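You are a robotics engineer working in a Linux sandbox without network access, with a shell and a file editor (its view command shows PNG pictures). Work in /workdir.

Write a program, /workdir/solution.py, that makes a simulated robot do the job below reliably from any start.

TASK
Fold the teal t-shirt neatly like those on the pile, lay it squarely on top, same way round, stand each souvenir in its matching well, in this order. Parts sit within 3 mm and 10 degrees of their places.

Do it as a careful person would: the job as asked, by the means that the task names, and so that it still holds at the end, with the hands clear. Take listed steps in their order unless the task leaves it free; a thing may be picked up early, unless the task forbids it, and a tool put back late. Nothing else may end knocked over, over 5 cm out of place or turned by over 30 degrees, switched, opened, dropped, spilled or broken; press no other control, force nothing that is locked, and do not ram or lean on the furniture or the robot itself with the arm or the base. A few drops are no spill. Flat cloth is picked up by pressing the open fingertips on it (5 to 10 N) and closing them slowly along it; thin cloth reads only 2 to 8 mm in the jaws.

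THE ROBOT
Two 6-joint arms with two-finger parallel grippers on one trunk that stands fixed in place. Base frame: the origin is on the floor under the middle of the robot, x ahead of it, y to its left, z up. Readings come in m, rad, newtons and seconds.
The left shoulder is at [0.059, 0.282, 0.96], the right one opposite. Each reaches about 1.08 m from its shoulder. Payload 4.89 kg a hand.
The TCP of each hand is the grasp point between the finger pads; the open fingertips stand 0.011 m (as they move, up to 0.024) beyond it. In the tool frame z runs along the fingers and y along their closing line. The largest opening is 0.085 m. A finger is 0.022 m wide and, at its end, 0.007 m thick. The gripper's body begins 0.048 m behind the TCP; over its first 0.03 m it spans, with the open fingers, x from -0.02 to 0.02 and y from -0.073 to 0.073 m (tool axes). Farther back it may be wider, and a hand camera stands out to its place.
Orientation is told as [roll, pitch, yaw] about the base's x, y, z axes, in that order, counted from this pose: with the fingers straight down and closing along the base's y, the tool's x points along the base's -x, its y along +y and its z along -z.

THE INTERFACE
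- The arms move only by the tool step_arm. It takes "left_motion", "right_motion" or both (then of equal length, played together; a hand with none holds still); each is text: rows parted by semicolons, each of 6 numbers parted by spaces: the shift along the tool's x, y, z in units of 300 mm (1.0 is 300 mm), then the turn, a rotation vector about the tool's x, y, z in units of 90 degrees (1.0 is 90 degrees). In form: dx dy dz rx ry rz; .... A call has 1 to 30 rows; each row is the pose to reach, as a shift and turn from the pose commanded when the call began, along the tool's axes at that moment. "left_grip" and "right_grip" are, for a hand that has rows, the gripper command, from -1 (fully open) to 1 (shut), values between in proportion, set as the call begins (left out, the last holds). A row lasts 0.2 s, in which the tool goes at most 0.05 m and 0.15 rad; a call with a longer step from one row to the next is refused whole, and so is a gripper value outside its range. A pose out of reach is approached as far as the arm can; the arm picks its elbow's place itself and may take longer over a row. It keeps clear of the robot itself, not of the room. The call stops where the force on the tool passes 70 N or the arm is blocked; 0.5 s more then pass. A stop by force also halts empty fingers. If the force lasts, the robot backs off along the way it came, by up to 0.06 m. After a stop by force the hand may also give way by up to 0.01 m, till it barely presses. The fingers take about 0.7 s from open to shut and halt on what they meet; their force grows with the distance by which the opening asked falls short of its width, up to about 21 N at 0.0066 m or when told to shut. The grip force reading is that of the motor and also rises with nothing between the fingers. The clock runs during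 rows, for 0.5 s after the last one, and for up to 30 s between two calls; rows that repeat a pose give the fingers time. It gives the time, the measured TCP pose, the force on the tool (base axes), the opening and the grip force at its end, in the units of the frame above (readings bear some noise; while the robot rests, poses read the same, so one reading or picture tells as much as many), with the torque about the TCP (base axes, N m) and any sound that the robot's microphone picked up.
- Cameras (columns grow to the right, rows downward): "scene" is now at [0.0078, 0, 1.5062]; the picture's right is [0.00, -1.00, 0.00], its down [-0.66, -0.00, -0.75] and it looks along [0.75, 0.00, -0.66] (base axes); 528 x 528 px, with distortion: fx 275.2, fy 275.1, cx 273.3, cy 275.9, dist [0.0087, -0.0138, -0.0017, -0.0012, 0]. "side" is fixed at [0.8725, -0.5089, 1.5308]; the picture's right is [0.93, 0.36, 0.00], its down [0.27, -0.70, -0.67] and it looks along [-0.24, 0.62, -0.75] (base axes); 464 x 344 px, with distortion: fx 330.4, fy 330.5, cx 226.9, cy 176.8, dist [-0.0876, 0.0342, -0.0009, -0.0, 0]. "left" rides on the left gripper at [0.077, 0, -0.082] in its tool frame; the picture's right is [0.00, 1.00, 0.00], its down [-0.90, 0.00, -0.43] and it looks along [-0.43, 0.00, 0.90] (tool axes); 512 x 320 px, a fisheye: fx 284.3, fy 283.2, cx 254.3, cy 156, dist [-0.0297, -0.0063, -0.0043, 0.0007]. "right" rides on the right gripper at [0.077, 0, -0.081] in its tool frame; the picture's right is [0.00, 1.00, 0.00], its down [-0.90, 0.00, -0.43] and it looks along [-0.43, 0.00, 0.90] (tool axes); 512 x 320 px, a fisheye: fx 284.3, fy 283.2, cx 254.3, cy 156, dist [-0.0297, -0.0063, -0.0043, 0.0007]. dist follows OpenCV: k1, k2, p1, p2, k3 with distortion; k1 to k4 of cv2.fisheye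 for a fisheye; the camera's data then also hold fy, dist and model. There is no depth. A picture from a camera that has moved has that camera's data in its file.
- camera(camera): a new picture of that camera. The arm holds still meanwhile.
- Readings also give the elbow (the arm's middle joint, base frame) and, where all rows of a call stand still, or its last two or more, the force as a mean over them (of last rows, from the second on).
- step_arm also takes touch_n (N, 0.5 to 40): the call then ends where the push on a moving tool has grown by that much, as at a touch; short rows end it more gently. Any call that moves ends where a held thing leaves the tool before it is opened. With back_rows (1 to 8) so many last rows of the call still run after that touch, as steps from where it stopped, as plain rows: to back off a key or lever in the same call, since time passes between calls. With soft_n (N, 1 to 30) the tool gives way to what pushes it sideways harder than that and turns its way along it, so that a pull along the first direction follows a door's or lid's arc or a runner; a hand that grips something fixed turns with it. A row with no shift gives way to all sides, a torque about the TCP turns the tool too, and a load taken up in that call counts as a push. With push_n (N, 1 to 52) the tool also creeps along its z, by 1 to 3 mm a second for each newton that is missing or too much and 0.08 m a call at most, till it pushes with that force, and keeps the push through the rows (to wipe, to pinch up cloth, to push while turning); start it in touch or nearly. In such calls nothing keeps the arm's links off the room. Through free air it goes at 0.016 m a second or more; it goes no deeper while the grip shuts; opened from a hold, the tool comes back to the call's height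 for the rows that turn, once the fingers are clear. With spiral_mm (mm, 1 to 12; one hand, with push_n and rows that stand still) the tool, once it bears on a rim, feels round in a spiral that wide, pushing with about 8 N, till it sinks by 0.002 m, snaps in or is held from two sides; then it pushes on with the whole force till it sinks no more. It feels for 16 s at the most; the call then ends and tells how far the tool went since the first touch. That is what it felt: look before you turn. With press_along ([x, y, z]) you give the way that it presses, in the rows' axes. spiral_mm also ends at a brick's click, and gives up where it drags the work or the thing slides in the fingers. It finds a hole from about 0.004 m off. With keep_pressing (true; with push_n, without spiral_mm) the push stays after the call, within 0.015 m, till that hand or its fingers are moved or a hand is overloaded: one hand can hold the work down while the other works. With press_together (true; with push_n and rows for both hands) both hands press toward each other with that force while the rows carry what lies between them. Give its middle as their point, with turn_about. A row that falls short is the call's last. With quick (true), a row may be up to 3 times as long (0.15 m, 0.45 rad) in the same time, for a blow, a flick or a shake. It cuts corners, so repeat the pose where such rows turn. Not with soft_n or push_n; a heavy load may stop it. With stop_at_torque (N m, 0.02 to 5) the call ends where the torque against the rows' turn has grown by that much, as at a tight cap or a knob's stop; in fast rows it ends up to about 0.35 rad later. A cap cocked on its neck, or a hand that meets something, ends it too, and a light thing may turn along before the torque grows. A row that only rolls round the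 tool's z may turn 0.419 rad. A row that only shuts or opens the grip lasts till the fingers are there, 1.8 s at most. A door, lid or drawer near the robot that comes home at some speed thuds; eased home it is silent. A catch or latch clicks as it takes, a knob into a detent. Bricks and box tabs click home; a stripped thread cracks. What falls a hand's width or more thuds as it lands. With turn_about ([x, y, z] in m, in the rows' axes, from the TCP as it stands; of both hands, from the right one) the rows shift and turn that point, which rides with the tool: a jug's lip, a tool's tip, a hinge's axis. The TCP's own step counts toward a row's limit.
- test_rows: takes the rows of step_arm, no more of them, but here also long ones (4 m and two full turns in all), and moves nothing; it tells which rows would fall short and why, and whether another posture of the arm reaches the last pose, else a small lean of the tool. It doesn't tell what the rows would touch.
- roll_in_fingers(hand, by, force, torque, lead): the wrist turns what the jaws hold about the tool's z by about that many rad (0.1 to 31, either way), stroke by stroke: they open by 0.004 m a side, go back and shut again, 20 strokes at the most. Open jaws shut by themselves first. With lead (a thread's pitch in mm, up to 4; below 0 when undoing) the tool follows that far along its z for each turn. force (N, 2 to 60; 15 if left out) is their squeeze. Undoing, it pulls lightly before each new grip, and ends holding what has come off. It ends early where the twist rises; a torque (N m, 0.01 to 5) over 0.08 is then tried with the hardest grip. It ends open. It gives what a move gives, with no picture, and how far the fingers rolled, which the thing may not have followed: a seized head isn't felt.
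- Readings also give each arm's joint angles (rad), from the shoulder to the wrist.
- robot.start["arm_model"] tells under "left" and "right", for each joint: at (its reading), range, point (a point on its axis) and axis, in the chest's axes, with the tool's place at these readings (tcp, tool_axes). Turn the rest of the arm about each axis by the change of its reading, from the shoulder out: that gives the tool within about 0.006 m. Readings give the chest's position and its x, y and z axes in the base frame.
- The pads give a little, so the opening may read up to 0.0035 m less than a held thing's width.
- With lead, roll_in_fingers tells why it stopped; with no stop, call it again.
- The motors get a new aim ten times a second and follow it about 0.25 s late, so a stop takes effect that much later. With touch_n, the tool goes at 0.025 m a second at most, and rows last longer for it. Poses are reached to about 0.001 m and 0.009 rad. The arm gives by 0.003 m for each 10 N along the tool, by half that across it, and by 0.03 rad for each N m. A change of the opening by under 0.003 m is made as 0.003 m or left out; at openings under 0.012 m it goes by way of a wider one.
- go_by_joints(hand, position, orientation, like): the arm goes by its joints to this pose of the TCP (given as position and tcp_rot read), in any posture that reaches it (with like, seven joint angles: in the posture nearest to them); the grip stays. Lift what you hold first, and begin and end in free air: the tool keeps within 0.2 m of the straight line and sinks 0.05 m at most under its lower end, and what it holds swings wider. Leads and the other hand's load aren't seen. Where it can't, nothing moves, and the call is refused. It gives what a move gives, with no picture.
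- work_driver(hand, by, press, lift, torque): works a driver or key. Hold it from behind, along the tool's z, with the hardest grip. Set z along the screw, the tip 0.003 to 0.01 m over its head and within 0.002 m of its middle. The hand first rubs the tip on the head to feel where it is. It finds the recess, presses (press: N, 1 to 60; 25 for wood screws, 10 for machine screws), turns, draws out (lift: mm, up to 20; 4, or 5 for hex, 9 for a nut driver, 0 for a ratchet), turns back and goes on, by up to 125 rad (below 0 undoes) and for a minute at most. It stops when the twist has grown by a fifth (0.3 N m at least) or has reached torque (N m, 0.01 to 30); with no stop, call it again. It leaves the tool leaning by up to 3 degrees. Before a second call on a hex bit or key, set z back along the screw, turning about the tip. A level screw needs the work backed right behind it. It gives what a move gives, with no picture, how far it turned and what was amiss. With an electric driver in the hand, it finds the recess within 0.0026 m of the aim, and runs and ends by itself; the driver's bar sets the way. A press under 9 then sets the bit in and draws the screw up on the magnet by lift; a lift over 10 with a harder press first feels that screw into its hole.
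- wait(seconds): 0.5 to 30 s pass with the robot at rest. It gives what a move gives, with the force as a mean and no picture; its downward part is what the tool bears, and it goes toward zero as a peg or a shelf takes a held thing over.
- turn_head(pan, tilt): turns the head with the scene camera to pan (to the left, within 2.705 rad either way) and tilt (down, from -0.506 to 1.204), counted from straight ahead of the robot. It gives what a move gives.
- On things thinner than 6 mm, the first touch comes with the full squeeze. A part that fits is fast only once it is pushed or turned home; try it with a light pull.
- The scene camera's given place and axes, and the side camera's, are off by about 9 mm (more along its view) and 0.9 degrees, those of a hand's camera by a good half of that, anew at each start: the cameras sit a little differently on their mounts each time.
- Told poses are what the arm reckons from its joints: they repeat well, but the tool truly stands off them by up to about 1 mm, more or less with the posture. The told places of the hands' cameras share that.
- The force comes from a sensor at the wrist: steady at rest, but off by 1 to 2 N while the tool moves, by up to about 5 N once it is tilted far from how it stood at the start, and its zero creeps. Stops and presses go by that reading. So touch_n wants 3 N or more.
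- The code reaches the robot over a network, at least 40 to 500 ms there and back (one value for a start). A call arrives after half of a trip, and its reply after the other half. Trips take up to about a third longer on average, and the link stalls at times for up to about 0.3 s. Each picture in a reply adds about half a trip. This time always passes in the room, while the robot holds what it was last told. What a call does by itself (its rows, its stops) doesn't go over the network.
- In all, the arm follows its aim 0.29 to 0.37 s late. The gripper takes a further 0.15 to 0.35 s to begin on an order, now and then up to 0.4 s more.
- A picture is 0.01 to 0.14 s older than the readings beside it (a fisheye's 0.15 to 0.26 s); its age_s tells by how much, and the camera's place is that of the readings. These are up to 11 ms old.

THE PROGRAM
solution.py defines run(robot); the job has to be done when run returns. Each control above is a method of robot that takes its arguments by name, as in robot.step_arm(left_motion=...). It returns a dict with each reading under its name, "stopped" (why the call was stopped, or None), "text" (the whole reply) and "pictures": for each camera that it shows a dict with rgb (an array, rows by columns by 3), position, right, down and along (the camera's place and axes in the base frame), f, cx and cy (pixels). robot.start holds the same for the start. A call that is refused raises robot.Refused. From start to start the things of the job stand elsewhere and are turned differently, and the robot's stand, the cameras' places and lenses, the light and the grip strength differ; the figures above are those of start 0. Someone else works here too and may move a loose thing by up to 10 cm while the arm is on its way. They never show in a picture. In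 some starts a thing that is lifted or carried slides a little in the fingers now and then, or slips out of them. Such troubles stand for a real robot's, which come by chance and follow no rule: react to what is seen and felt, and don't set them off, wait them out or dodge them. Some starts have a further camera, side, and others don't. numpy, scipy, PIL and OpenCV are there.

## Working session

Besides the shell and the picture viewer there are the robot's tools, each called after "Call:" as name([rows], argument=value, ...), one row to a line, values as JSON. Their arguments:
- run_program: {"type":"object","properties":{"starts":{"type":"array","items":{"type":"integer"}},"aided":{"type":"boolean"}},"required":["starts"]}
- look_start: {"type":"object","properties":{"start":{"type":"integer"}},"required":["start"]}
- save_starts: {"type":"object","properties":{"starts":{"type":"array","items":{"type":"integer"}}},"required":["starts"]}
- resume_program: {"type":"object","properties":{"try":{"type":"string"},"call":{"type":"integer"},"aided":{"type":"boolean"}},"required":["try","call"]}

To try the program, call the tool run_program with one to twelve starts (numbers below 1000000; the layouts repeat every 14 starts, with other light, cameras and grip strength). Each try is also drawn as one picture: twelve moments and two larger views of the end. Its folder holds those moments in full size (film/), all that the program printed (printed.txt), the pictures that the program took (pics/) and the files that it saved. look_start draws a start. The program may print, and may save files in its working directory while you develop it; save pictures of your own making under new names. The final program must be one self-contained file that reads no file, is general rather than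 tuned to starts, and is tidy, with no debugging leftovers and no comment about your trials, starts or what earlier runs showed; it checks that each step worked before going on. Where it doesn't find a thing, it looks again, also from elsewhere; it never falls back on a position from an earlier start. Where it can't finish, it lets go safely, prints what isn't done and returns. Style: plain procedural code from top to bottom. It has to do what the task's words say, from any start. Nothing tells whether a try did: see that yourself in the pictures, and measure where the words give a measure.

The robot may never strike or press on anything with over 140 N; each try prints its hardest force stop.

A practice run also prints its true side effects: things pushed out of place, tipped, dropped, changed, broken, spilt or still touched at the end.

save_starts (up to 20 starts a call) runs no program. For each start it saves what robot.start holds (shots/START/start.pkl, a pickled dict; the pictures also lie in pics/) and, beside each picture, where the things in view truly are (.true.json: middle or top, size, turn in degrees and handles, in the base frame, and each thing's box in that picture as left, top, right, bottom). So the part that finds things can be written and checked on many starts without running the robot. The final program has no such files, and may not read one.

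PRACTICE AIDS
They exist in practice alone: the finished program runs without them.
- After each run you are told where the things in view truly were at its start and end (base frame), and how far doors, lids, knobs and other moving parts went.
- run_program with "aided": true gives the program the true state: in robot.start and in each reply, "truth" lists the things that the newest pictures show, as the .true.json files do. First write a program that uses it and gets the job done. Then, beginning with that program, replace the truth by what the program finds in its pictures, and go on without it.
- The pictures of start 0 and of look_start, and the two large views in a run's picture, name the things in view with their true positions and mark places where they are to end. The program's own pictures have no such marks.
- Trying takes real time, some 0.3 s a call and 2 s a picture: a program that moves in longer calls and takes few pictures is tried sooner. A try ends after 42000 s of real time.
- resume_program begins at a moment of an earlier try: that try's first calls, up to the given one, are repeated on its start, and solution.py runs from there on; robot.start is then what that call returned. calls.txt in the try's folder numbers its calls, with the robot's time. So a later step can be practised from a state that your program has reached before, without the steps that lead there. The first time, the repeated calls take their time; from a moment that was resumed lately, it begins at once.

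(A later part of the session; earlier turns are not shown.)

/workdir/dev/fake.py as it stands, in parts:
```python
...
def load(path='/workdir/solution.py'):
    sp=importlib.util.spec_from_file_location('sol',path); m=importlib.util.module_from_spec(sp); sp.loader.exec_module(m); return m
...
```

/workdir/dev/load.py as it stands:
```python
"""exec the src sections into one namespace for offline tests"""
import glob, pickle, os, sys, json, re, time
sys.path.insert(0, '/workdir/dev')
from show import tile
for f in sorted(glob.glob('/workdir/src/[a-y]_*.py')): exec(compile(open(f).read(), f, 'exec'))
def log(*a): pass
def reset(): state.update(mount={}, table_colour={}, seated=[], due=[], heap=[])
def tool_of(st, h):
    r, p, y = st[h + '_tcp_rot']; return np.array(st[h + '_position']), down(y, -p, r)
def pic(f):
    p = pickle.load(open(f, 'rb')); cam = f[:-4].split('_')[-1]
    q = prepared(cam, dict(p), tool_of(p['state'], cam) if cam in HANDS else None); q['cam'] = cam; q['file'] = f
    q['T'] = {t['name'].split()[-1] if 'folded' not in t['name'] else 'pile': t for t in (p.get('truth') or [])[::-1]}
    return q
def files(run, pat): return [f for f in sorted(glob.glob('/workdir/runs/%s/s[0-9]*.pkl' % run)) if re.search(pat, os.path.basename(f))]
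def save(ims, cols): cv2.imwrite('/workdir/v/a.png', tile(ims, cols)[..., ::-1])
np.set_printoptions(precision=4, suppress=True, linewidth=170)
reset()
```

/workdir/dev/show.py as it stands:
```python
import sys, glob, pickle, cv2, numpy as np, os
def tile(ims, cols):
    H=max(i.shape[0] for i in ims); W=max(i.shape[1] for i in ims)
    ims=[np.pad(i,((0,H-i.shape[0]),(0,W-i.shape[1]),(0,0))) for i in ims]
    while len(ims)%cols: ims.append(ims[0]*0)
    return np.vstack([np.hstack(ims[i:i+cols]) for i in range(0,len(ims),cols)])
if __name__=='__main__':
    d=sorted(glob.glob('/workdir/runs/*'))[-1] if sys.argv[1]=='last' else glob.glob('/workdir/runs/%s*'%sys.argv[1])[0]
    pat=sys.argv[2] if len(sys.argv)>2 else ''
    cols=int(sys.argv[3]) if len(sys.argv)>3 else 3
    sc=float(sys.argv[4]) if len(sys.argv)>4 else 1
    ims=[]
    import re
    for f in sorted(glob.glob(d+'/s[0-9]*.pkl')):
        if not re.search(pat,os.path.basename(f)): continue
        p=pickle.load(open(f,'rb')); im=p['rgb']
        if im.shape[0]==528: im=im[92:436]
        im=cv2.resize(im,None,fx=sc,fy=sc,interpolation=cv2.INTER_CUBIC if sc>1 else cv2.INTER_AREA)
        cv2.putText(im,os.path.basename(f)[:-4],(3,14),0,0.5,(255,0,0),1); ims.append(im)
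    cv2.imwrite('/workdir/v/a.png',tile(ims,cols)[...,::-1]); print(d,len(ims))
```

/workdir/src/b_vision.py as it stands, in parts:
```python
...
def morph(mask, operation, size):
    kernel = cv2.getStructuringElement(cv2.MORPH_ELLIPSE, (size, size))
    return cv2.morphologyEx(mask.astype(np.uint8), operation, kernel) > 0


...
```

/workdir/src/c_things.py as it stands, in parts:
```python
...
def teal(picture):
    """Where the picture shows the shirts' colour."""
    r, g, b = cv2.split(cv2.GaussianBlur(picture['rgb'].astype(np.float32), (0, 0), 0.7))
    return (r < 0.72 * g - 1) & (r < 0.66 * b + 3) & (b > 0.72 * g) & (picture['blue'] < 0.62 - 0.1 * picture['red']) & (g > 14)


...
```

```bash
cd /workdir && for s in 0 1 2 3 4 5 6 7 9 11 12 13; do echo "#### $s"; awk '/== pile$/{f=1} /== survey/{f=0} f' runs/012_start$s/log.txt | cut -c1-190 | grep -v "pile fit 0.0[1-9]" | grep -v "^  File\|^    \|Traceback" | head -24; done 2>&1 | head -230
```

```text
#### 0
[2.0|14] == pile
[9.0|27] pile fit 0.0022 [0.8869, -0.5072, 5.7081] 0.17239999771118164 False
[9.0|27]   see pile [0.8869, -0.5071, -0.5749] err [-6.1, -5.1] -2.9 tilt 0
[11.7|33] pile fit 0.0016 [0.8886, -0.5063, 5.7381] 0.1648000031709671 False
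[11.7|33]   see pile [0.8886, -0.5064, -0.5419] err [-4.4, -4.4] -1.0 tilt 0
[16.8|44]    !! False stopped in row 5 (right hand): the force on the tool changed by as much as was asked; the  []
[16.8|44] drag [0.8886, -0.5064, -0.5419] [0.73, -0.5664, 0.0] rise -0.0025 [-0.4, -0.4, 0.5]
[19.6|60] dragged [0.0011, 0.0004, -0.0042] [2.4, 0.9, 4.6]
[23.6|75] pile fit 0.0015 [0.7383, -0.555, -0.0332] 0.16940000653266907 False
[23.6|75]   see pile [0.7383, -0.555, -0.0332] err [-5.7, -6.0] -0.9 tilt 0
[23.6|75] drag error [0.0083, 0.0113, -0.0332]
[23.6|75] == pileback
[23.6|75] shove 3 0.0693 -0.5087 [0.0, 0.0, 0.0, 0.0] left [0.2171, -0.0693, -0.2171, 0.0693]
[30.3|121] shoved [-0.6, 0.1, -0.6]
[35.4|134] pile fit 0.0019 [0.7254, -0.6175, -0.2936] 0.1670999974012375 False
[35.4|134]   see pile [0.7254, -0.6175, -0.2959] err [-4.6, -4.5] 0.0 tilt 0
[35.4|134] shove 0 0.0738 -0.246 [0.0, 0.0, 0.0, 0.0] left [0.196, -0.0091, -0.196, 0.0091]
[41.8|148] shoved [-1.6, -0.5, -0.2]
[46.1|160] pile fit 0.0018 [0.7855, -0.637, 5.8411] 0.16599999368190765 False
[46.1|160]   see pile [0.7855, -0.6371, -0.4357] err [-5.5, -4.1] -1.0 tilt 0
[46.1|160] shove 0 0.0318 -0.1062 [0.0, 0.0, 0.0, 0.0] left [0.1344, -0.0233, -0.1344, 0.0233]
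[51.7|170] shoved [-1.8, -0.2, 0.2]
[56.1|180] pile fit 0.0016 [0.8051, -0.6453, 5.8003] 0.16670000553131104 False
[56.1|180]   see pile [0.8052, -0.6453, -0.4772] err [-5.8, -4.3] -0.3 tilt 0
#### 1
[1.7|11] == pile
[7.8|22] pile fit 0.0021 [0.8294, -0.6132, -0.2379] 0.1761000007390976 False
[7.8|22]   see pile [0.8293, -0.6132, -0.2392] err [-2.7, -1.2] -0.7 tilt 0
[12.2|31]    !! False stopped in row 5 (right hand): the force on the tool changed by as much as was asked; the  []
[12.2|31] drag [0.8293, -0.6132, -0.2392] [0.73, -0.66, 0.0] rise -0.0 [-0.1, -0.3, -0.1]
[14.3|42] dragged [-0.0007, 0.0005, -0.0031] [1.4, 1.4, 2.8]
[17.9|54] pile fit 0.0023 [0.7515, -0.6464, -0.0413] 0.17679999768733978 False
[17.9|54]   see pile [0.7515, -0.6464, -0.0414] err [-2.5, -1.4] -0.4 tilt 0
[17.9|54] drag error [0.0215, 0.0136, -0.0414]
[17.9|54] == pileback
[17.9|54] shove 3 0.0593 -0.1978 [0.0, 0.0, 0.0, 0.0] left [0.1002, -0.0822, -0.1002, 0.0822]
[23.2|69] shoved [1.2, 4.7, 3.2]
[27.6|82] pile fit 0.0021 [0.7403, -0.6951, -0.2533] 0.181099995970726 False
[27.6|82]   see pile [0.7402, -0.6951, -0.2536] err [-3.8, -0.1] 0.5 tilt 0
[27.6|82] shove 3 0.0322 0.0144 [0.0, 0.0, 0.0, 0.0] left [0.0996, -0.0322, -0.0996, 0.0322]
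[33.0|95] shoved [0.3, 3.8, -0.5]
[37.6|107] pile fit 0.0019 [0.7318, -0.7171, -0.2751] 0.18029999732971191 False
[37.6|107]   see pile [0.7318, -0.7171, -0.2753] err [-3.2, -0.1] 0.2 tilt 0
[37.6|107] shove 0 0.0906 0.0361 [0.0, 0.0, 0.0, 0.0088] left [0.1026, -0.0088, -0.1026, 0.0088]
[43.4|124] shoved [1.2, 1.1, -0.2]
[47.5|136] pile fit 0.0017 [0.8091, -0.7311, -0.1996] 0.17980000376701355 False
[47.5|136]   see pile [0.8091, -0.7311, -0.2] err [-2.9, -0.1] -0.5 tilt 0
[47.5|136] shove 3 0.0136 -0.0392 [0.0122, 0.0, 0.0, 0.0088] left [0.0241, -0.0136, -0.0241, 0.0136]
[52.9|149] shoved [0.8, 3.8, 0.1]
#### 2
[1.9|13] == pile
[8.3|25] pile fit 0.002 [0.8468, -0.6144, 0.4444] 0.1606999933719635 False
[8.3|25]   see pile [0.8467, -0.6144, 0.4446] err [-2.3, 0.6] 0.5 tilt 0
[12.9|34]    !! False stopped in row 5 (right hand): the force on the tool changed by as much as was asked; the  []
[12.9|34] drag [0.8467, -0.6144, 0.4446] [0.73, -0.66, 0.1] rise -0.0003 [-0.8, -0.4, 0.3]
[15.1|46] dragged [-0.0011, -0.0003, -0.0033] [1.7, 0.7, 2.5]
[18.8|57] pile fit 0.0023 [0.7622, -0.6543, 0.2299] 0.16089999675750732 False
[18.8|57]   see pile [0.7622, -0.6542, 0.2382] err [-1.8, 0.8] 0.6 tilt 0
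[18.8|57] drag error [0.0322, 0.0058, 0.1382]
[18.8|57] == pileback
[18.8|57] shove 3 0.0619 0.2064 [0.0, 0.0, 0.0, 0.0] left [0.0351, -0.1228, -0.0351, 0.1228]
[24.3|70] shoved [0.2, 2.1, 2.5]
[28.4|81] pile fit 0.0023 [0.7764, -0.7026, 0.3565] 0.1599999964237213 False
[28.4|81]   see pile [0.7764, -0.7027, 0.3597] err [-1.6, 0.3] -0.4 tilt 0
[28.4|81] shove 3 0.0255 0.0849 [0.0, 0.0, 0.0, 0.0] left [0.0431, -0.0729, -0.0431, 0.0729]
[33.6|92] shoved [-1.1, 1.6, 0.3]
[37.9|103] pile fit 0.0025 [0.7816, -0.716, 0.386] 0.15919999778270721 False
[37.9|103]   see pile [0.7817, -0.7161, 0.3926] err [-1.3, 0.9] -0.5 tilt 0
[37.9|103] shove 3 0.0466 0.052 [0.0, 0.0, 0.0, 0.0] left [0.0441, -0.0586, -0.0441, 0.0586]
[43.1|115] shoved [-1.1, 2.3, 2.4]
[47.3|127] pile fit 0.0025 [0.7927, -0.7504, 0.3743] 0.15950000286102295 False
[47.3|127]   see pile [0.7928, -0.7505, 0.3799] err [-1.2, 0.5] -1.2 tilt 0
[47.3|127] shove 3 0.0228 0.0647 [0.0, 0.0, 0.0, 0.0106] left [0.0489, -0.0228, -0.0489, 0.0228]
[52.6|139] shoved [-0.3, 1.6, 0.1]
#### 3
[1.6|11] == pile
[6.5|21] pile fit 0.0026 [0.7813, -0.6162, 0.1454] 0.15620000660419464 True
[8.8|27] pile fit 0.0035 [0.7839, -0.6141, 0.1383] 0.15299999713897705 False
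[8.8|27]   see pile [0.784, -0.6144, 0.1481] err [3.0, -0.4] 0.5 tilt 0
[11.2|32] pile fit 0.002 [0.7801, -0.6163, 0.1508] 0.16120000183582306 False
[11.2|32]   see pile [0.7801, -0.6163, 0.1508] err [-0.9, -2.3] 0.6 tilt 0
[15.0|40]    !! False stopped in row 4 (right hand): the force on the tool changed by as much as was asked; the  []
[15.0|40] drag [0.7801, -0.6163, 0.1508] [0.73, -0.66, 0.1508] rise 0.0004 [-0.1, -0.5, -0.2]
[16.4|48] dragged [-0.0006, 0.001, -0.0022] [1.4, 0.9, 1.6]
[19.6|59] pile fit 0.0017 [0.7509, -0.6407, 0.1315] 0.1615000069141388 False
[19.6|59]   see pile [0.7509, -0.6407, 0.1316] err [-1.1, -2.7] -0.5 tilt 0
[19.6|59] drag error [0.0209, 0.0193, -0.0193]
[19.6|59] == pileback
[19.6|59] shove 3 0.1005 0.0193 [0.0, 0.0, 0.0, 0.0] left [0.0125, -0.1125, -0.0125, 0.1125]
[25.1|113] shoved [-0.6, 1.7, 3.0]
[29.2|122] pile fit 0.0021 [0.7588, -0.7341, 0.0803] 0.15889999270439148 False
[29.2|122]   see pile [0.7588, -0.7341, 0.0804] err [-0.2, -3.1] -0.4 tilt 0
TypeError: can't multiply sequence by non-int of type 'numpy.bool'

#### 4
[1.7|8] == pile
[5.7|16] pile fit 0.0019 [0.8565, -0.5754, 0.1248] 0.1671999990940094 False
[5.7|16]   see pile [0.8565, -0.5754, 0.1249] err [-2.5, -3.4] -0.8 tilt 0
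[9.0|24]    !! False stopped in row 5 (right hand): the force on the tool changed by as much as was asked; the  []
[9.0|24] drag [0.8565, -0.5754, 0.1249] [0.73, -0.6354, 0.1249] rise -0.0002 [0.1, -0.3, -0.5]
[10.8|34] dragged [0.0001, -0.0001, -0.0038] [1.9, 1.9, 3.6]
[13.8|45] pile fit 0.002 [0.7588, -0.6217, 0.1262] 0.16760000586509705 False
[13.8|45]   see pile [0.7588, -0.6217, 0.1262] err [-4.2, -2.7] 0.2 tilt 0
[13.8|45] drag error [0.0288, 0.0137, 0.0013]
[13.8|45] == pileback
[13.8|45] shove 3 0.1275 -0.0013 [0.0, 0.0, 0.0, 0.0] left [0.0809, -0.1395, -0.0809, 0.1395]
[19.0|60] shoved [-0.6, 0.5, -0.6]
[22.7|71] pile fit 0.0019 [0.772, -0.7405, 0.0682] 0.16359999775886536 False
[22.7|71]   see pile [0.772, -0.7405, 0.0682] err [-3.0, -3.5] -1.1 tilt 0
[22.7|71] shove 3 0.0199 0.0567 [0.0, 0.0, 0.0, 0.0079] left [0.0827, -0.0199, -0.0827, 0.0199]
[26.9|83] shoved [-0.8, 0.9, -0.5]
[30.6|93] pile fit 0.0021 [0.7698, -0.7615, 0.0652] 0.16269999742507935 False
[30.6|93]   see pile [0.7698, -0.7615, 0.0652] err [-2.2, -3.5] -1.3 tilt 0
[30.6|93] shove 0 0.0755 0.0597 [0.0, 0.0, 0.0, 0.0072] left [0.0875, 0.0006, -0.0875, -0.0006]
[34.6|103] shoved [-0.9, 1.3, 1.9]
[37.9|112] pile fit 0.0022 [0.8313, -0.7506, 0.1645] 0.1623000055551529 False
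[37.9|112]   see pile [0.8314, -0.7505, 0.1649] err [-2.6, -3.5] -0.6 tilt 0
[37.9|112] shove 0 0.025 -0.0399 [0.0131, 0.0, 0.0, 0.0072] left [0.025, -0.0026, -0.025, 0.0026]
[41.8|122] shoved [-0.9, 1.3, 0.5]
#### 5
[1.8|9] == pile
[6.5|18] pile fit 0.0022 [0.8577, -0.6384, 0.2958] 0.15600000321865082 False
[6.5|18]   see pile [0.8578, -0.6384, 0.297] err [-3.2, -1.4] -1.0 tilt 0
[10.1|27]    !! False stopped in row 5 (right hand): the force on the tool changed by as much as was asked; the  []
[10.1|27] drag [0.8578, -0.6384, 0.297] [0.73, -0.66, 0.297] rise -0.0001 [-0.1, 0.0, -0.3]
[12.1|38] dragged [0.0002, 0.0, -0.0027] [2.7, 0.8, 5.0]
[15.3|49] pile fit 0.0023 [0.7514, -0.6565, 0.2895] 0.1574999988079071 False
[15.3|49]   see pile [0.7517, -0.6566, 0.3063] err [-3.3, -1.6] 0.5 tilt 0
[15.3|49] drag error [0.0217, 0.0034, 0.0093]
[15.3|49] == pileback
[15.3|49] shove 3 0.1084 -0.0093 [0.0, 0.0, 0.0, 0.0] left [0.0741, -0.1204, -0.0741, 0.1204]
[20.8|62] shoved [0.1, 0.6, 0.6]
[24.5|71] pile fit 0.0021 [0.7787, -0.7514, 0.2593] 0.1565999984741211 False
[24.5|71]   see pile [0.7788, -0.7514, 0.2598] err [-3.2, -1.4] -0.1 tilt 0
[24.5|71] shove 3 0.0218 0.0372 [0.0, 0.0, 0.0, 0.0098] left [0.076, -0.0218, -0.076, 0.0218]
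[28.8|82] shoved [0.2, 0.6, 0.6]
[32.5|91] pile fit 0.002 [0.7802, -0.7737, 0.2511] 0.155799999833107 False
[32.5|91]   see pile [0.7802, -0.7737, 0.2513] err [-3.8, -1.7] -0.6 tilt 0
[32.5|91] shove 0 0.0691 0.0457 [0.0, 0.0, 0.0, 0.0097] left [0.0811, 0.0, -0.0811, -0.0]
[37.0|102] shoved [0.4, 0.4, 0.1]
[40.6|110] pile fit 0.002 [0.8314, -0.7531, 0.3417] 0.155799999833107 False
[40.6|110]   see pile [0.8315, -0.7531, 0.3442] err [-3.5, -2.1] -0.3 tilt 0
[40.6|110] shove 0 0.0261 -0.0472 [0.0142, 0.0, 0.0, 0.0097] left [0.0261, -0.0047, -0.0261, 0.0047]
[44.9|121] shoved [-0.2, 0.0, 0.5]
#### 6
[1.8|10] == pile
[6.7|19] pile fit 0.0019 [0.8344, -0.5206, 5.8099] 0.15940000116825104 False
[6.7|19]   see pile [0.8344, -0.5206, -0.4687] err [-5.6, -1.6] -1.9 tilt 0
[8.6|25] pile fit 0.0016 [0.8342, -0.5195, 5.8229] 0.1582999974489212 False
[8.6|25]   see pile [0.8342, -0.5195, -0.4577] err [-5.8, -0.5] -1.2 tilt 0
[12.6|33]    !! False stopped in row 5 (right hand): the force on the tool changed by as much as was asked; the  []
[12.6|33] drag [0.8342, -0.5195, -0.4577] [0.73, -0.5795, 0.0] rise -0.0009 [0.7, -0.5, 0.6]
[14.7|45] dragged [-0.0008, -0.0, -0.0031] [1.7, 0.7, 4.2]
[17.9|57] pile fit 0.0018 [0.7493, -0.5571, -0.1044] 0.15889999270439148 False
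[17.9|57]   see pile [0.7493, -0.5571, -0.1045] err [-5.7, -1.1] -1.0 tilt 0
[17.9|57] drag error [0.0193, 0.0224, -0.1045]
[17.9|57] == pileback
[17.9|57] shove 3 0.106 -0.3532 [0.0, 0.0, 0.0, 0.0] left [0.1568, -0.1261, -0.1568, 0.1261]
[23.5|98] shoved [-0.4, 0.2, -0.8]
[27.9|110] pile fit 0.0018 [0.7184, -0.6478, 5.7868] 0.1589999943971634 False
[27.9|110]   see pile [0.7184, -0.6479, -0.4958] err [-5.6, 0.1] -0.4 tilt 0
[27.9|110] shove 3 0.031 0.0382 [0.0, 0.0, 0.0, 0.0] left [0.1443, -0.031, -0.1443, 0.031]
[33.1|122] shoved [-0.4, 0.4, -0.6]
[37.5|135] pile fit 0.0018 [0.7049, -0.6672, 5.7786] 0.15950000286102295 False
[37.5|135]   see pile [0.705, -0.6673, -0.5029] err [-6.0, 0.7] -0.8 tilt 0
[37.5|135] shove 0 0.1358 0.0452 [0.0, 0.0, 0.0, 0.0076] left [0.1478, -0.0077, -0.1478, 0.0077]
[42.6|150] shoved [0.3, -0.6, 1.5]
[46.3|160] pile fit 0.0016 [0.8143, -0.7179, 5.8526] 0.156700000166893 False
[46.3|160]   see pile [0.8143, -0.7178, -0.4222] err [-5.7, 0.2] -1.2 tilt 0
#### 7
[1.8|10] == pile
[6.0|20] pile fit 0.0034 [0.751, -0.7374, 0.1678] 0.15960000455379486 True
[8.1|26] pile fit 0.0054 [0.7572, -0.7377, 3.1595] 0.15960000455379486 True
[10.1|31] pile fit 0.0034 [0.7514, -0.7367, 0.1703] 0.1597999930381775 True
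<run_path>.Setback: cannot find the pile

#### 9
[1.6|8] == pile
[7.1|16] pile fit 0.0017 [0.8539, -0.4912, 0.5546] 0.17339999973773956 False
[7.1|16]   see pile [0.8538, -0.4912, 0.5539] err [-0.2, -3.2] -0.3 tilt 0
[9.2|21] pile fit 0.002 [0.8544, -0.4918, 0.5716] 0.1670999974012375 False
[9.2|21]   see pile [0.8544, -0.4918, 0.5715] err [0.4, -3.8] 0.7 tilt 0
[13.2|29]    !! False stopped in row 5 (right hand): the force on the tool changed by as much as was asked; the  []
[13.2|29] drag [0.8544, -0.4918, 0.5715] [0.73, -0.5518, 0.1] rise -0.0002 [-0.5, -0.1, -0.4]
[15.3|40] dragged [0.0007, -0.0, -0.0028] [1.6, 1.3, 3.6]
[18.8|52] pile fit 0.0019 [0.7593, -0.5467, 0.2198] 0.16750000417232513 False
[18.8|52]   see pile [0.7593, -0.5467, 0.2199] err [-1.7, -2.7] 0.6 tilt 0
[18.8|52] drag error [0.0293, 0.005, 0.1199]
[18.8|52] == pileback
[18.8|52] shove 3 0.1055 0.3516 [0.0, 0.0, 0.0, 0.0] left [-0.0093, -0.1903, 0.0093, 0.1903]
[24.6|69] shoved [-1.0, 0.3, 0.1]
[28.4|80] pile fit 0.0023 [0.794, -0.6359, 0.5014] 0.16439999639987946 False
[28.4|80]   see pile [0.794, -0.6359, 0.5002] err [1.0, -2.9] -1.3 tilt 0
[28.4|80] shove 3 0.0214 0.0713 [0.0, 0.0, 0.0, 0.0] left [0.0098, -0.0965, -0.0098, 0.0965]
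[33.1|91] shoved [-1.2, 0.5, -0.4]
[36.9|101] pile fit 0.0025 [0.7983, -0.6457, 0.5502] 0.16500000655651093 False
[36.9|101]   see pile [0.7982, -0.6457, 0.5494] err [0.2, -2.7] 0.5 tilt 0
[36.9|101] shove 3 0.0739 0.0221 [0.0, 0.0, 0.0, 0.0] left [0.0115, -0.0859, -0.0115, 0.0859]
[41.6|113] shoved [-1.4, 1.0, 0.5]
[45.5|123] pile fit 0.0024 [0.8293, -0.7028, 0.5342] 0.16699999570846558 False
[45.5|123]   see pile [0.8293, -0.7028, 0.5341] err [0.3, -2.8] 0.6 tilt 0
#### 11
[1.8|10] == pile
[6.5|19] pile fit 0.0026 [0.8094, -0.707, 0.2141] 0.15150000154972076 False
[6.5|19]   see pile [0.8094, -0.707, 0.2147] err [-2.6, 0.0] -0.7 tilt 0
[8.3|24] pile fit 0.0023 [0.809, -0.7079, 0.2041] 0.15379999577999115 False
[8.3|24]   see pile [0.809, -0.7079, 0.2059] err [-3.0, -0.9] -1.2 tilt 0
[12.0|33]    !! False stopped in row 5 (right hand): the force on the tool changed by as much as was asked; the  []
[12.0|33] drag [0.809, -0.7079, 0.2059] [0.73, -0.7079, 0.2059] rise -0.0005 [-0.8, 0.4, -0.1]
[13.6|41] dragged [0.0003, -0.0, -0.0028] [1.4, 0.6, 3.1]
[16.8|52] pile fit 0.0022 [0.7548, -0.7071, 0.2524] 0.15649999678134918 False
[16.8|52]   see pile [0.755, -0.7071, 0.2545] err [-3.0, -1.1] 0.6 tilt 0
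[16.8|52] drag error [0.025, 0.0008, 0.0486]
[16.8|52] == pileback
[16.8|52] shove 3 0.041 -0.0486 [0.0, 0.0, 0.0, 0.0] left [0.0441, -0.053, -0.0441, 0.053]
[21.5|93] shoved [0.1, 1.3, -0.6]
[25.5|107] pile fit 0.0024 [0.7578, -0.7377, 0.1558] 0.15539999306201935 False
[25.5|107]   see pile [0.7579, -0.7377, 0.1575] err [-3.1, -0.7] 0.0 tilt 0
[25.5|107] shove 3 0.0225 0.0484 [0.0, 0.0, 0.0, 0.0106] left [0.0476, -0.0225, -0.0476, 0.0225]
[30.1|141] shoved [0.3, 1.4, 0.4]
[34.1|152] pile fit 0.0024 [0.7577, -0.7605, 0.1397] 0.15489999949932098 False
[34.1|152]   see pile [0.7578, -0.7604, 0.1435] err [-3.2, -0.4] -0.8 tilt 0
[34.1|152] shove 0 0.0403 0.0624 [0.0, 0.0, 0.0, 0.0108] left [0.0523, -0.0003, -0.0523, 0.0003]
[38.4|163] shoved [-1.2, 0.2, 0.5]
[42.1|173] pile fit 0.0022 [0.7831, -0.7504, 0.2371] 0.1535000056028366 False
[42.1|173]   see pile [0.7831, -0.7504, 0.2373] err [-2.9, -0.4] -0.4 tilt 0
#### 12
[1.7|10] == pile
[6.0|19] pile fit 0.0037 [0.7715, -0.6282, 0.1884] 0.16189999878406525 True
```

```bash
cd /workdir && for s in 0 1 2 3 4 5 6 7 9 11 12 13; do echo "#### $s: $(grep -c ' shove ' runs/012_start$s/log.txt) shoves; $(grep -h '] back\|Error\|Setback' runs/012_start$s/log.txt | cut -c1-120 | tr '\n' '|')"; done; for s in 12 13; do awk '/== pile$/{f=1} /== survey/{f=0} f' runs/012_start$s/log.txt | cut -c1-150 | grep "pile fit" | head -8; done; echo; grep -h '!!' runs/012_start*/log.txt | sed 's/^\[[^]]*\] *//' | sed 's/row [0-9]*/row N/' | cut -c1-150 | sort | uniq -c | sort -rn | head -20
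```

```text
#### 0: 6 shoves; TypeError: can't multiply sequence by non-int of type 'numpy.bool'|
#### 1: 5 shoves; TypeError: can't multiply sequence by non-int of type 'numpy.bool'|
#### 2: 7 shoves; TypeError: can't multiply sequence by non-int of type 'numpy.bool'|
#### 3: 1 shoves; TypeError: can't multiply sequence by non-int of type 'numpy.bool'|
#### 4: 4 shoves; TypeError: can't multiply sequence by non-int of type 'numpy.bool'|
#### 5: 5 shoves; TypeError: can't multiply sequence by non-int of type 'numpy.bool'|
#### 6: 5 shoves; TypeError: can't multiply sequence by non-int of type 'numpy.bool'|
#### 7: 0 shoves;     raise Setback('cannot find the pile')|<run_path>.Setback: cannot find the pile|
#### 9: 6 shoves; TypeError: can't multiply sequence by non-int of type 'numpy.bool'|
#### 11: 5 shoves; TypeError: can't multiply sequence by non-int of type 'numpy.bool'|
#### 12: 0 shoves;     raise Setback('cannot find the pile')|<run_path>.Setback: cannot find the pile|
#### 13: 6 shoves; TypeError: can't multiply sequence by non-int of type 'numpy.bool'|
[6.0|19] pile fit 0.0037 [0.7715, -0.6282, 0.1884] 0.16189999878406525 True
[6.0|19] pile fit 0.0254 [0.7662, -0.2519, 4.5917] 0.17790000140666962 True
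[8.2|24] pile fit 0.0158 [0.7586, -0.2525, 4.1512] 0.10300000011920929 False
[8.2|25] pile fit 0.0042 [0.7736, -0.625, 0.1493] 0.15760000050067902 True
[10.3|30] pile fit 0.0039 [0.7714, -0.6273, 0.1912] 0.16189999878406525 True
[10.3|30] pile fit 0.0255 [0.7631, -0.2548, 1.4769] 0.1678999960422516 True
[12.3|34] pile fit 0.0177 [0.778, -0.6317, 4.7021] 0.17350000143051147 True
[15.8|42] pile fit 0.0217 [0.7661, -0.2434, 5.6489] 0.12860000133514404 True
[5.9|17] pile fit 0.0016 [0.8583, -0.6039, 5.883] 0.1590999960899353 False
[14.5|46] pile fit 0.0019 [0.7515, -0.6431, -0.0784] 0.15690000355243683 False
[22.9|65] pile fit 0.0018 [0.7379, -0.6877, -0.3042] 0.15690000355243683 False
[30.6|85] pile fit 0.0023 [0.7549, -0.6931, -0.3368] 0.15559999644756317 False
[39.8|106] pile fit 0.0022 [0.7526, -0.6985, -0.367] 0.1565999984741211 False
[48.4|129] pile fit 0.0021 [0.8402, -0.7287, -0.3503] 0.15960000455379486 False
[57.5|148] pile fit 0.0018 [0.8342, -0.7389, 5.8604] 0.1573999971151352 False
[65.5|169] pile fit 0.0021 [0.8597, -0.7467, -0.3482] 0.15950000286102295 False

     75 !! False stopped in row N (left hand): the force on the tool changed by as much as was asked; the c []
     26 !! False stopped in row N (right hand): the force on the tool changed by as much as was asked; the  []
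     19 !! False stopped in row N (left hand): it sank and bears again, or is held from two sides; the comm ['the left tool went since the first touch: [-0.00
      3 !! False stopped in row N (left hand): it sank and bears again, or is held from two sides; the comm ['the left tool went since the first touch: [0.000
      2 !! False stopped in row N (right hand): it sank and bears again, or is held from two sides; the com ['the right tool went since the first touch: [-0.0
      2 !! False stopped in row N (left hand): it sank and bears again, or is held from two sides; the comm ['the left tool went since the first touch: [0.001
      1 !! True  ['the right tool went since the first touch: [0.0008, 0.0002, 0.0]']
      1 !! True  ['the right tool went since the first touch: [0.0006, 0.0009, 0.0]']
      1 !! True  ['the right tool went since the first touch: [0.0005, 0.0007, 0.0]']
      1 !! True  ['the right tool went since the first touch: [0.0004, 0.0008, 0.0]']
      1 !! True  ['the right tool went since the first touch: [0.0002, -0.0008, 0.0001]']
      1 !! True  ['the left tool went since the first touch: [0.0006, -0.0002, -0.0005]']
      1 !! False stopped in row N (left hand): the held thing left the tool; the commanded pose is now the []
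      1 !! False stopped in row N (left hand): the held thing left the tool; the commanded pose is now the  []
      1 !! False  []
      1 !! False  ['left hand out of reach, approached as far as the arm can: row N (row 2: joint 3 at its end (1 is at the shoulder); short by 0.013 m and 0.
      1 !! False  ['left hand out of reach, approached as far as the arm can: row N (row 20: joint 6 at its end (1 is at the shoulder); short by 0.008 m and 0
      1 !! False  ['left hand out of reach, approached as far as the arm can: row N (row 1: joint 3 at its end (1 is at the shoulder); short by 0.011 m and 0.
      1 !! False  ['left hand out of reach, approached as far as the arm can: row N (row 17: joint 3 at its end (1 is at the shoulder); short by 0.004 m and 0
```

```bash
cd /workdir && awk '/== topple-vase/{f=1} /== topple-[^v]|== seat-house/{f=0} f' runs/012_start11/log.txt | cut -c1-170 | head -12; echo ...; awk '/== seat-vase/{f=1} /== seat-pawn/{f=0} f' runs/012_start11/log.txt | cut -c1-170 | head -40; echo; echo '#### 12';  awk '/== seat-house/{f=1} /== seat-cube/{f=0} f' runs/012_start12/log.txt | cut -c1-170 | head -40
```

```text
[82.8|279] == topple-vase
[86.9|287]   see vase [0.8068, 0.0989, -0.0745] err [0.8, -0.1] -27.3 tilt 0 misfit 0.37 
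[92.5|297] took vase 0.0255 [-0.7, 0.4, 0.3]
[103.6|321]   see vase [0.6458, 0.3312, 4.7877] err [19.8, 2.2] -5.7 tilt 81 misfit 0.96 LYING
...
[390.0|992] == seat-vase
[390.0|992] plan vase left 0.7708 tilt [34, 56] [0.758, 0.145, 0.0] False
[394.8|1000]   see vase [0.6018, 0.3276, 1.6323] err [-24.2, -1.4] -6.5 tilt 81 misfit 1.95 LYING
[394.8|1000] plan vase left 0.6349 tilt [41, 49] [0.758, 0.145, 0.0] False
[397.9|1006]   see vase [0.6482, 0.3309, 4.7783] err [22.2, 1.9] -6.2 tilt 81 misfit 0.43 LYING
[397.9|1006] plan vase left 0.7703 tilt [34, 56] [0.758, 0.145, 0.0] False
[400.9|1011]   see vase [0.602, 0.3276, 1.6373] err [-24.0, -1.4] -6.2 tilt 81 misfit 1.99 LYING
[400.9|1011] plan vase left 0.635 tilt [41, 49] [0.758, 0.145, 0.0] False
[404.0|1015]   see vase [0.6479, 0.3309, 4.7853] err [21.9, 1.9] -5.8 tilt 81 misfit 0.43 LYING
[404.0|1015] plan vase left 0.7707 tilt [34, 56] [0.758, 0.145, 0.0] False
[407.1|1020]   see vase [0.6017, 0.3273, 1.643] err [-24.3, -1.7] -5.9 tilt 81 misfit 1.94 LYING
[407.1|1020] plan vase left 0.6352 tilt [41, 49] [0.758, 0.145, 0.0] False
[410.1|1024]   see vase [0.6482, 0.331, 4.7826] err [22.2, 2.0] -6.0 tilt 81 misfit 0.42 LYING
[410.1|1024] plan vase left 0.7705 tilt [34, 56] [0.758, 0.145, 0.0] False
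[413.1|1029]   see vase [0.6022, 0.3271, 1.6426] err [-23.8, -1.9] -5.9 tilt 81 misfit 1.87 LYING
[413.1|1029] the vase is not in its well

#### 12
[55.2|145] == seat-house
[55.2|145] plan house left -1.895 tilt [34, 56] [0.76, 0.17, 0.0] False
[58.0|152]   see house [0.6917, 0.2259, 6.4447] err [1.7, -0.1] 41.3 tilt 90 misfit 2.08 
[58.0|152] plan house left 0.9683 tilt [0, 0] [0.917, 0.2015, 5.614] True
[60.3|158]   see house [0.6996, 0.2389, 5.7243] err [9.6, 12.9] -0.0 tilt 90 misfit 0.79 LYING
[60.3|158] plan house left -2.1071 tilt [34, 56] [0.76, 0.17, 0.0] False
[62.7|164]   see house [0.7094, 0.2255, 4.1769] err [19.4, -0.5] 1.3 tilt 90 misfit 2.15 LYING
[62.7|164] plan house left -1.1912 tilt [34, 56] [0.76, 0.17, 0.0] False
[65.8|174]   see house [0.6968, 0.2426, 5.7028] err [6.8, 16.6] -1.3 tilt 90 misfit 0.50 LYING
[65.8|174] plan house left -1.6808 tilt [34, 56] [0.76, 0.17, 0.0] False
[68.8|181]   see house [0.7095, 0.2252, 4.1668] err [19.5, -0.8] 0.7 tilt 90 misfit 2.13 LYING
[68.8|181] plan house left -1.2078 tilt [34, 56] [0.76, 0.17, 0.0] False
[71.9|188]   see house [0.6968, 0.2421, 5.7026] err [6.8, 16.1] -1.3 tilt 90 misfit 0.57 LYING
[71.9|188] plan house left -1.7058 tilt [34, 56] [0.76, 0.17, 0.0] False
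[74.9|194]   see house [0.7093, 0.2252, 4.1717] err [19.3, -0.8] 1.0 tilt 90 misfit 2.08 LYING
[74.9|194] the house is not in its well
```

```bash
cd /workdir && cat > dev/t24.py <<'E'
exec(open('/workdir/dev/load.py').read())
fs = files('012_start7','pile')[:2]+files('012_start12','pile')[:1]+files('012_start11','seat-vase')[:2]+files('012_start12','seat-house')[:3]
ims=[]
for f in fs:
    p=pic(f); im=p['rgb'].copy()
    if 'pile' in f:
        m=morph(teal(p),cv2.MORPH_OPEN,5); e=m&~morph(m,cv2.MORPH_ERODE,3); im[e]=(255,0,0)
    ims.append(im)
save(ims,3)
E
python3 dev/t24.py
```

```text
(no output)
```

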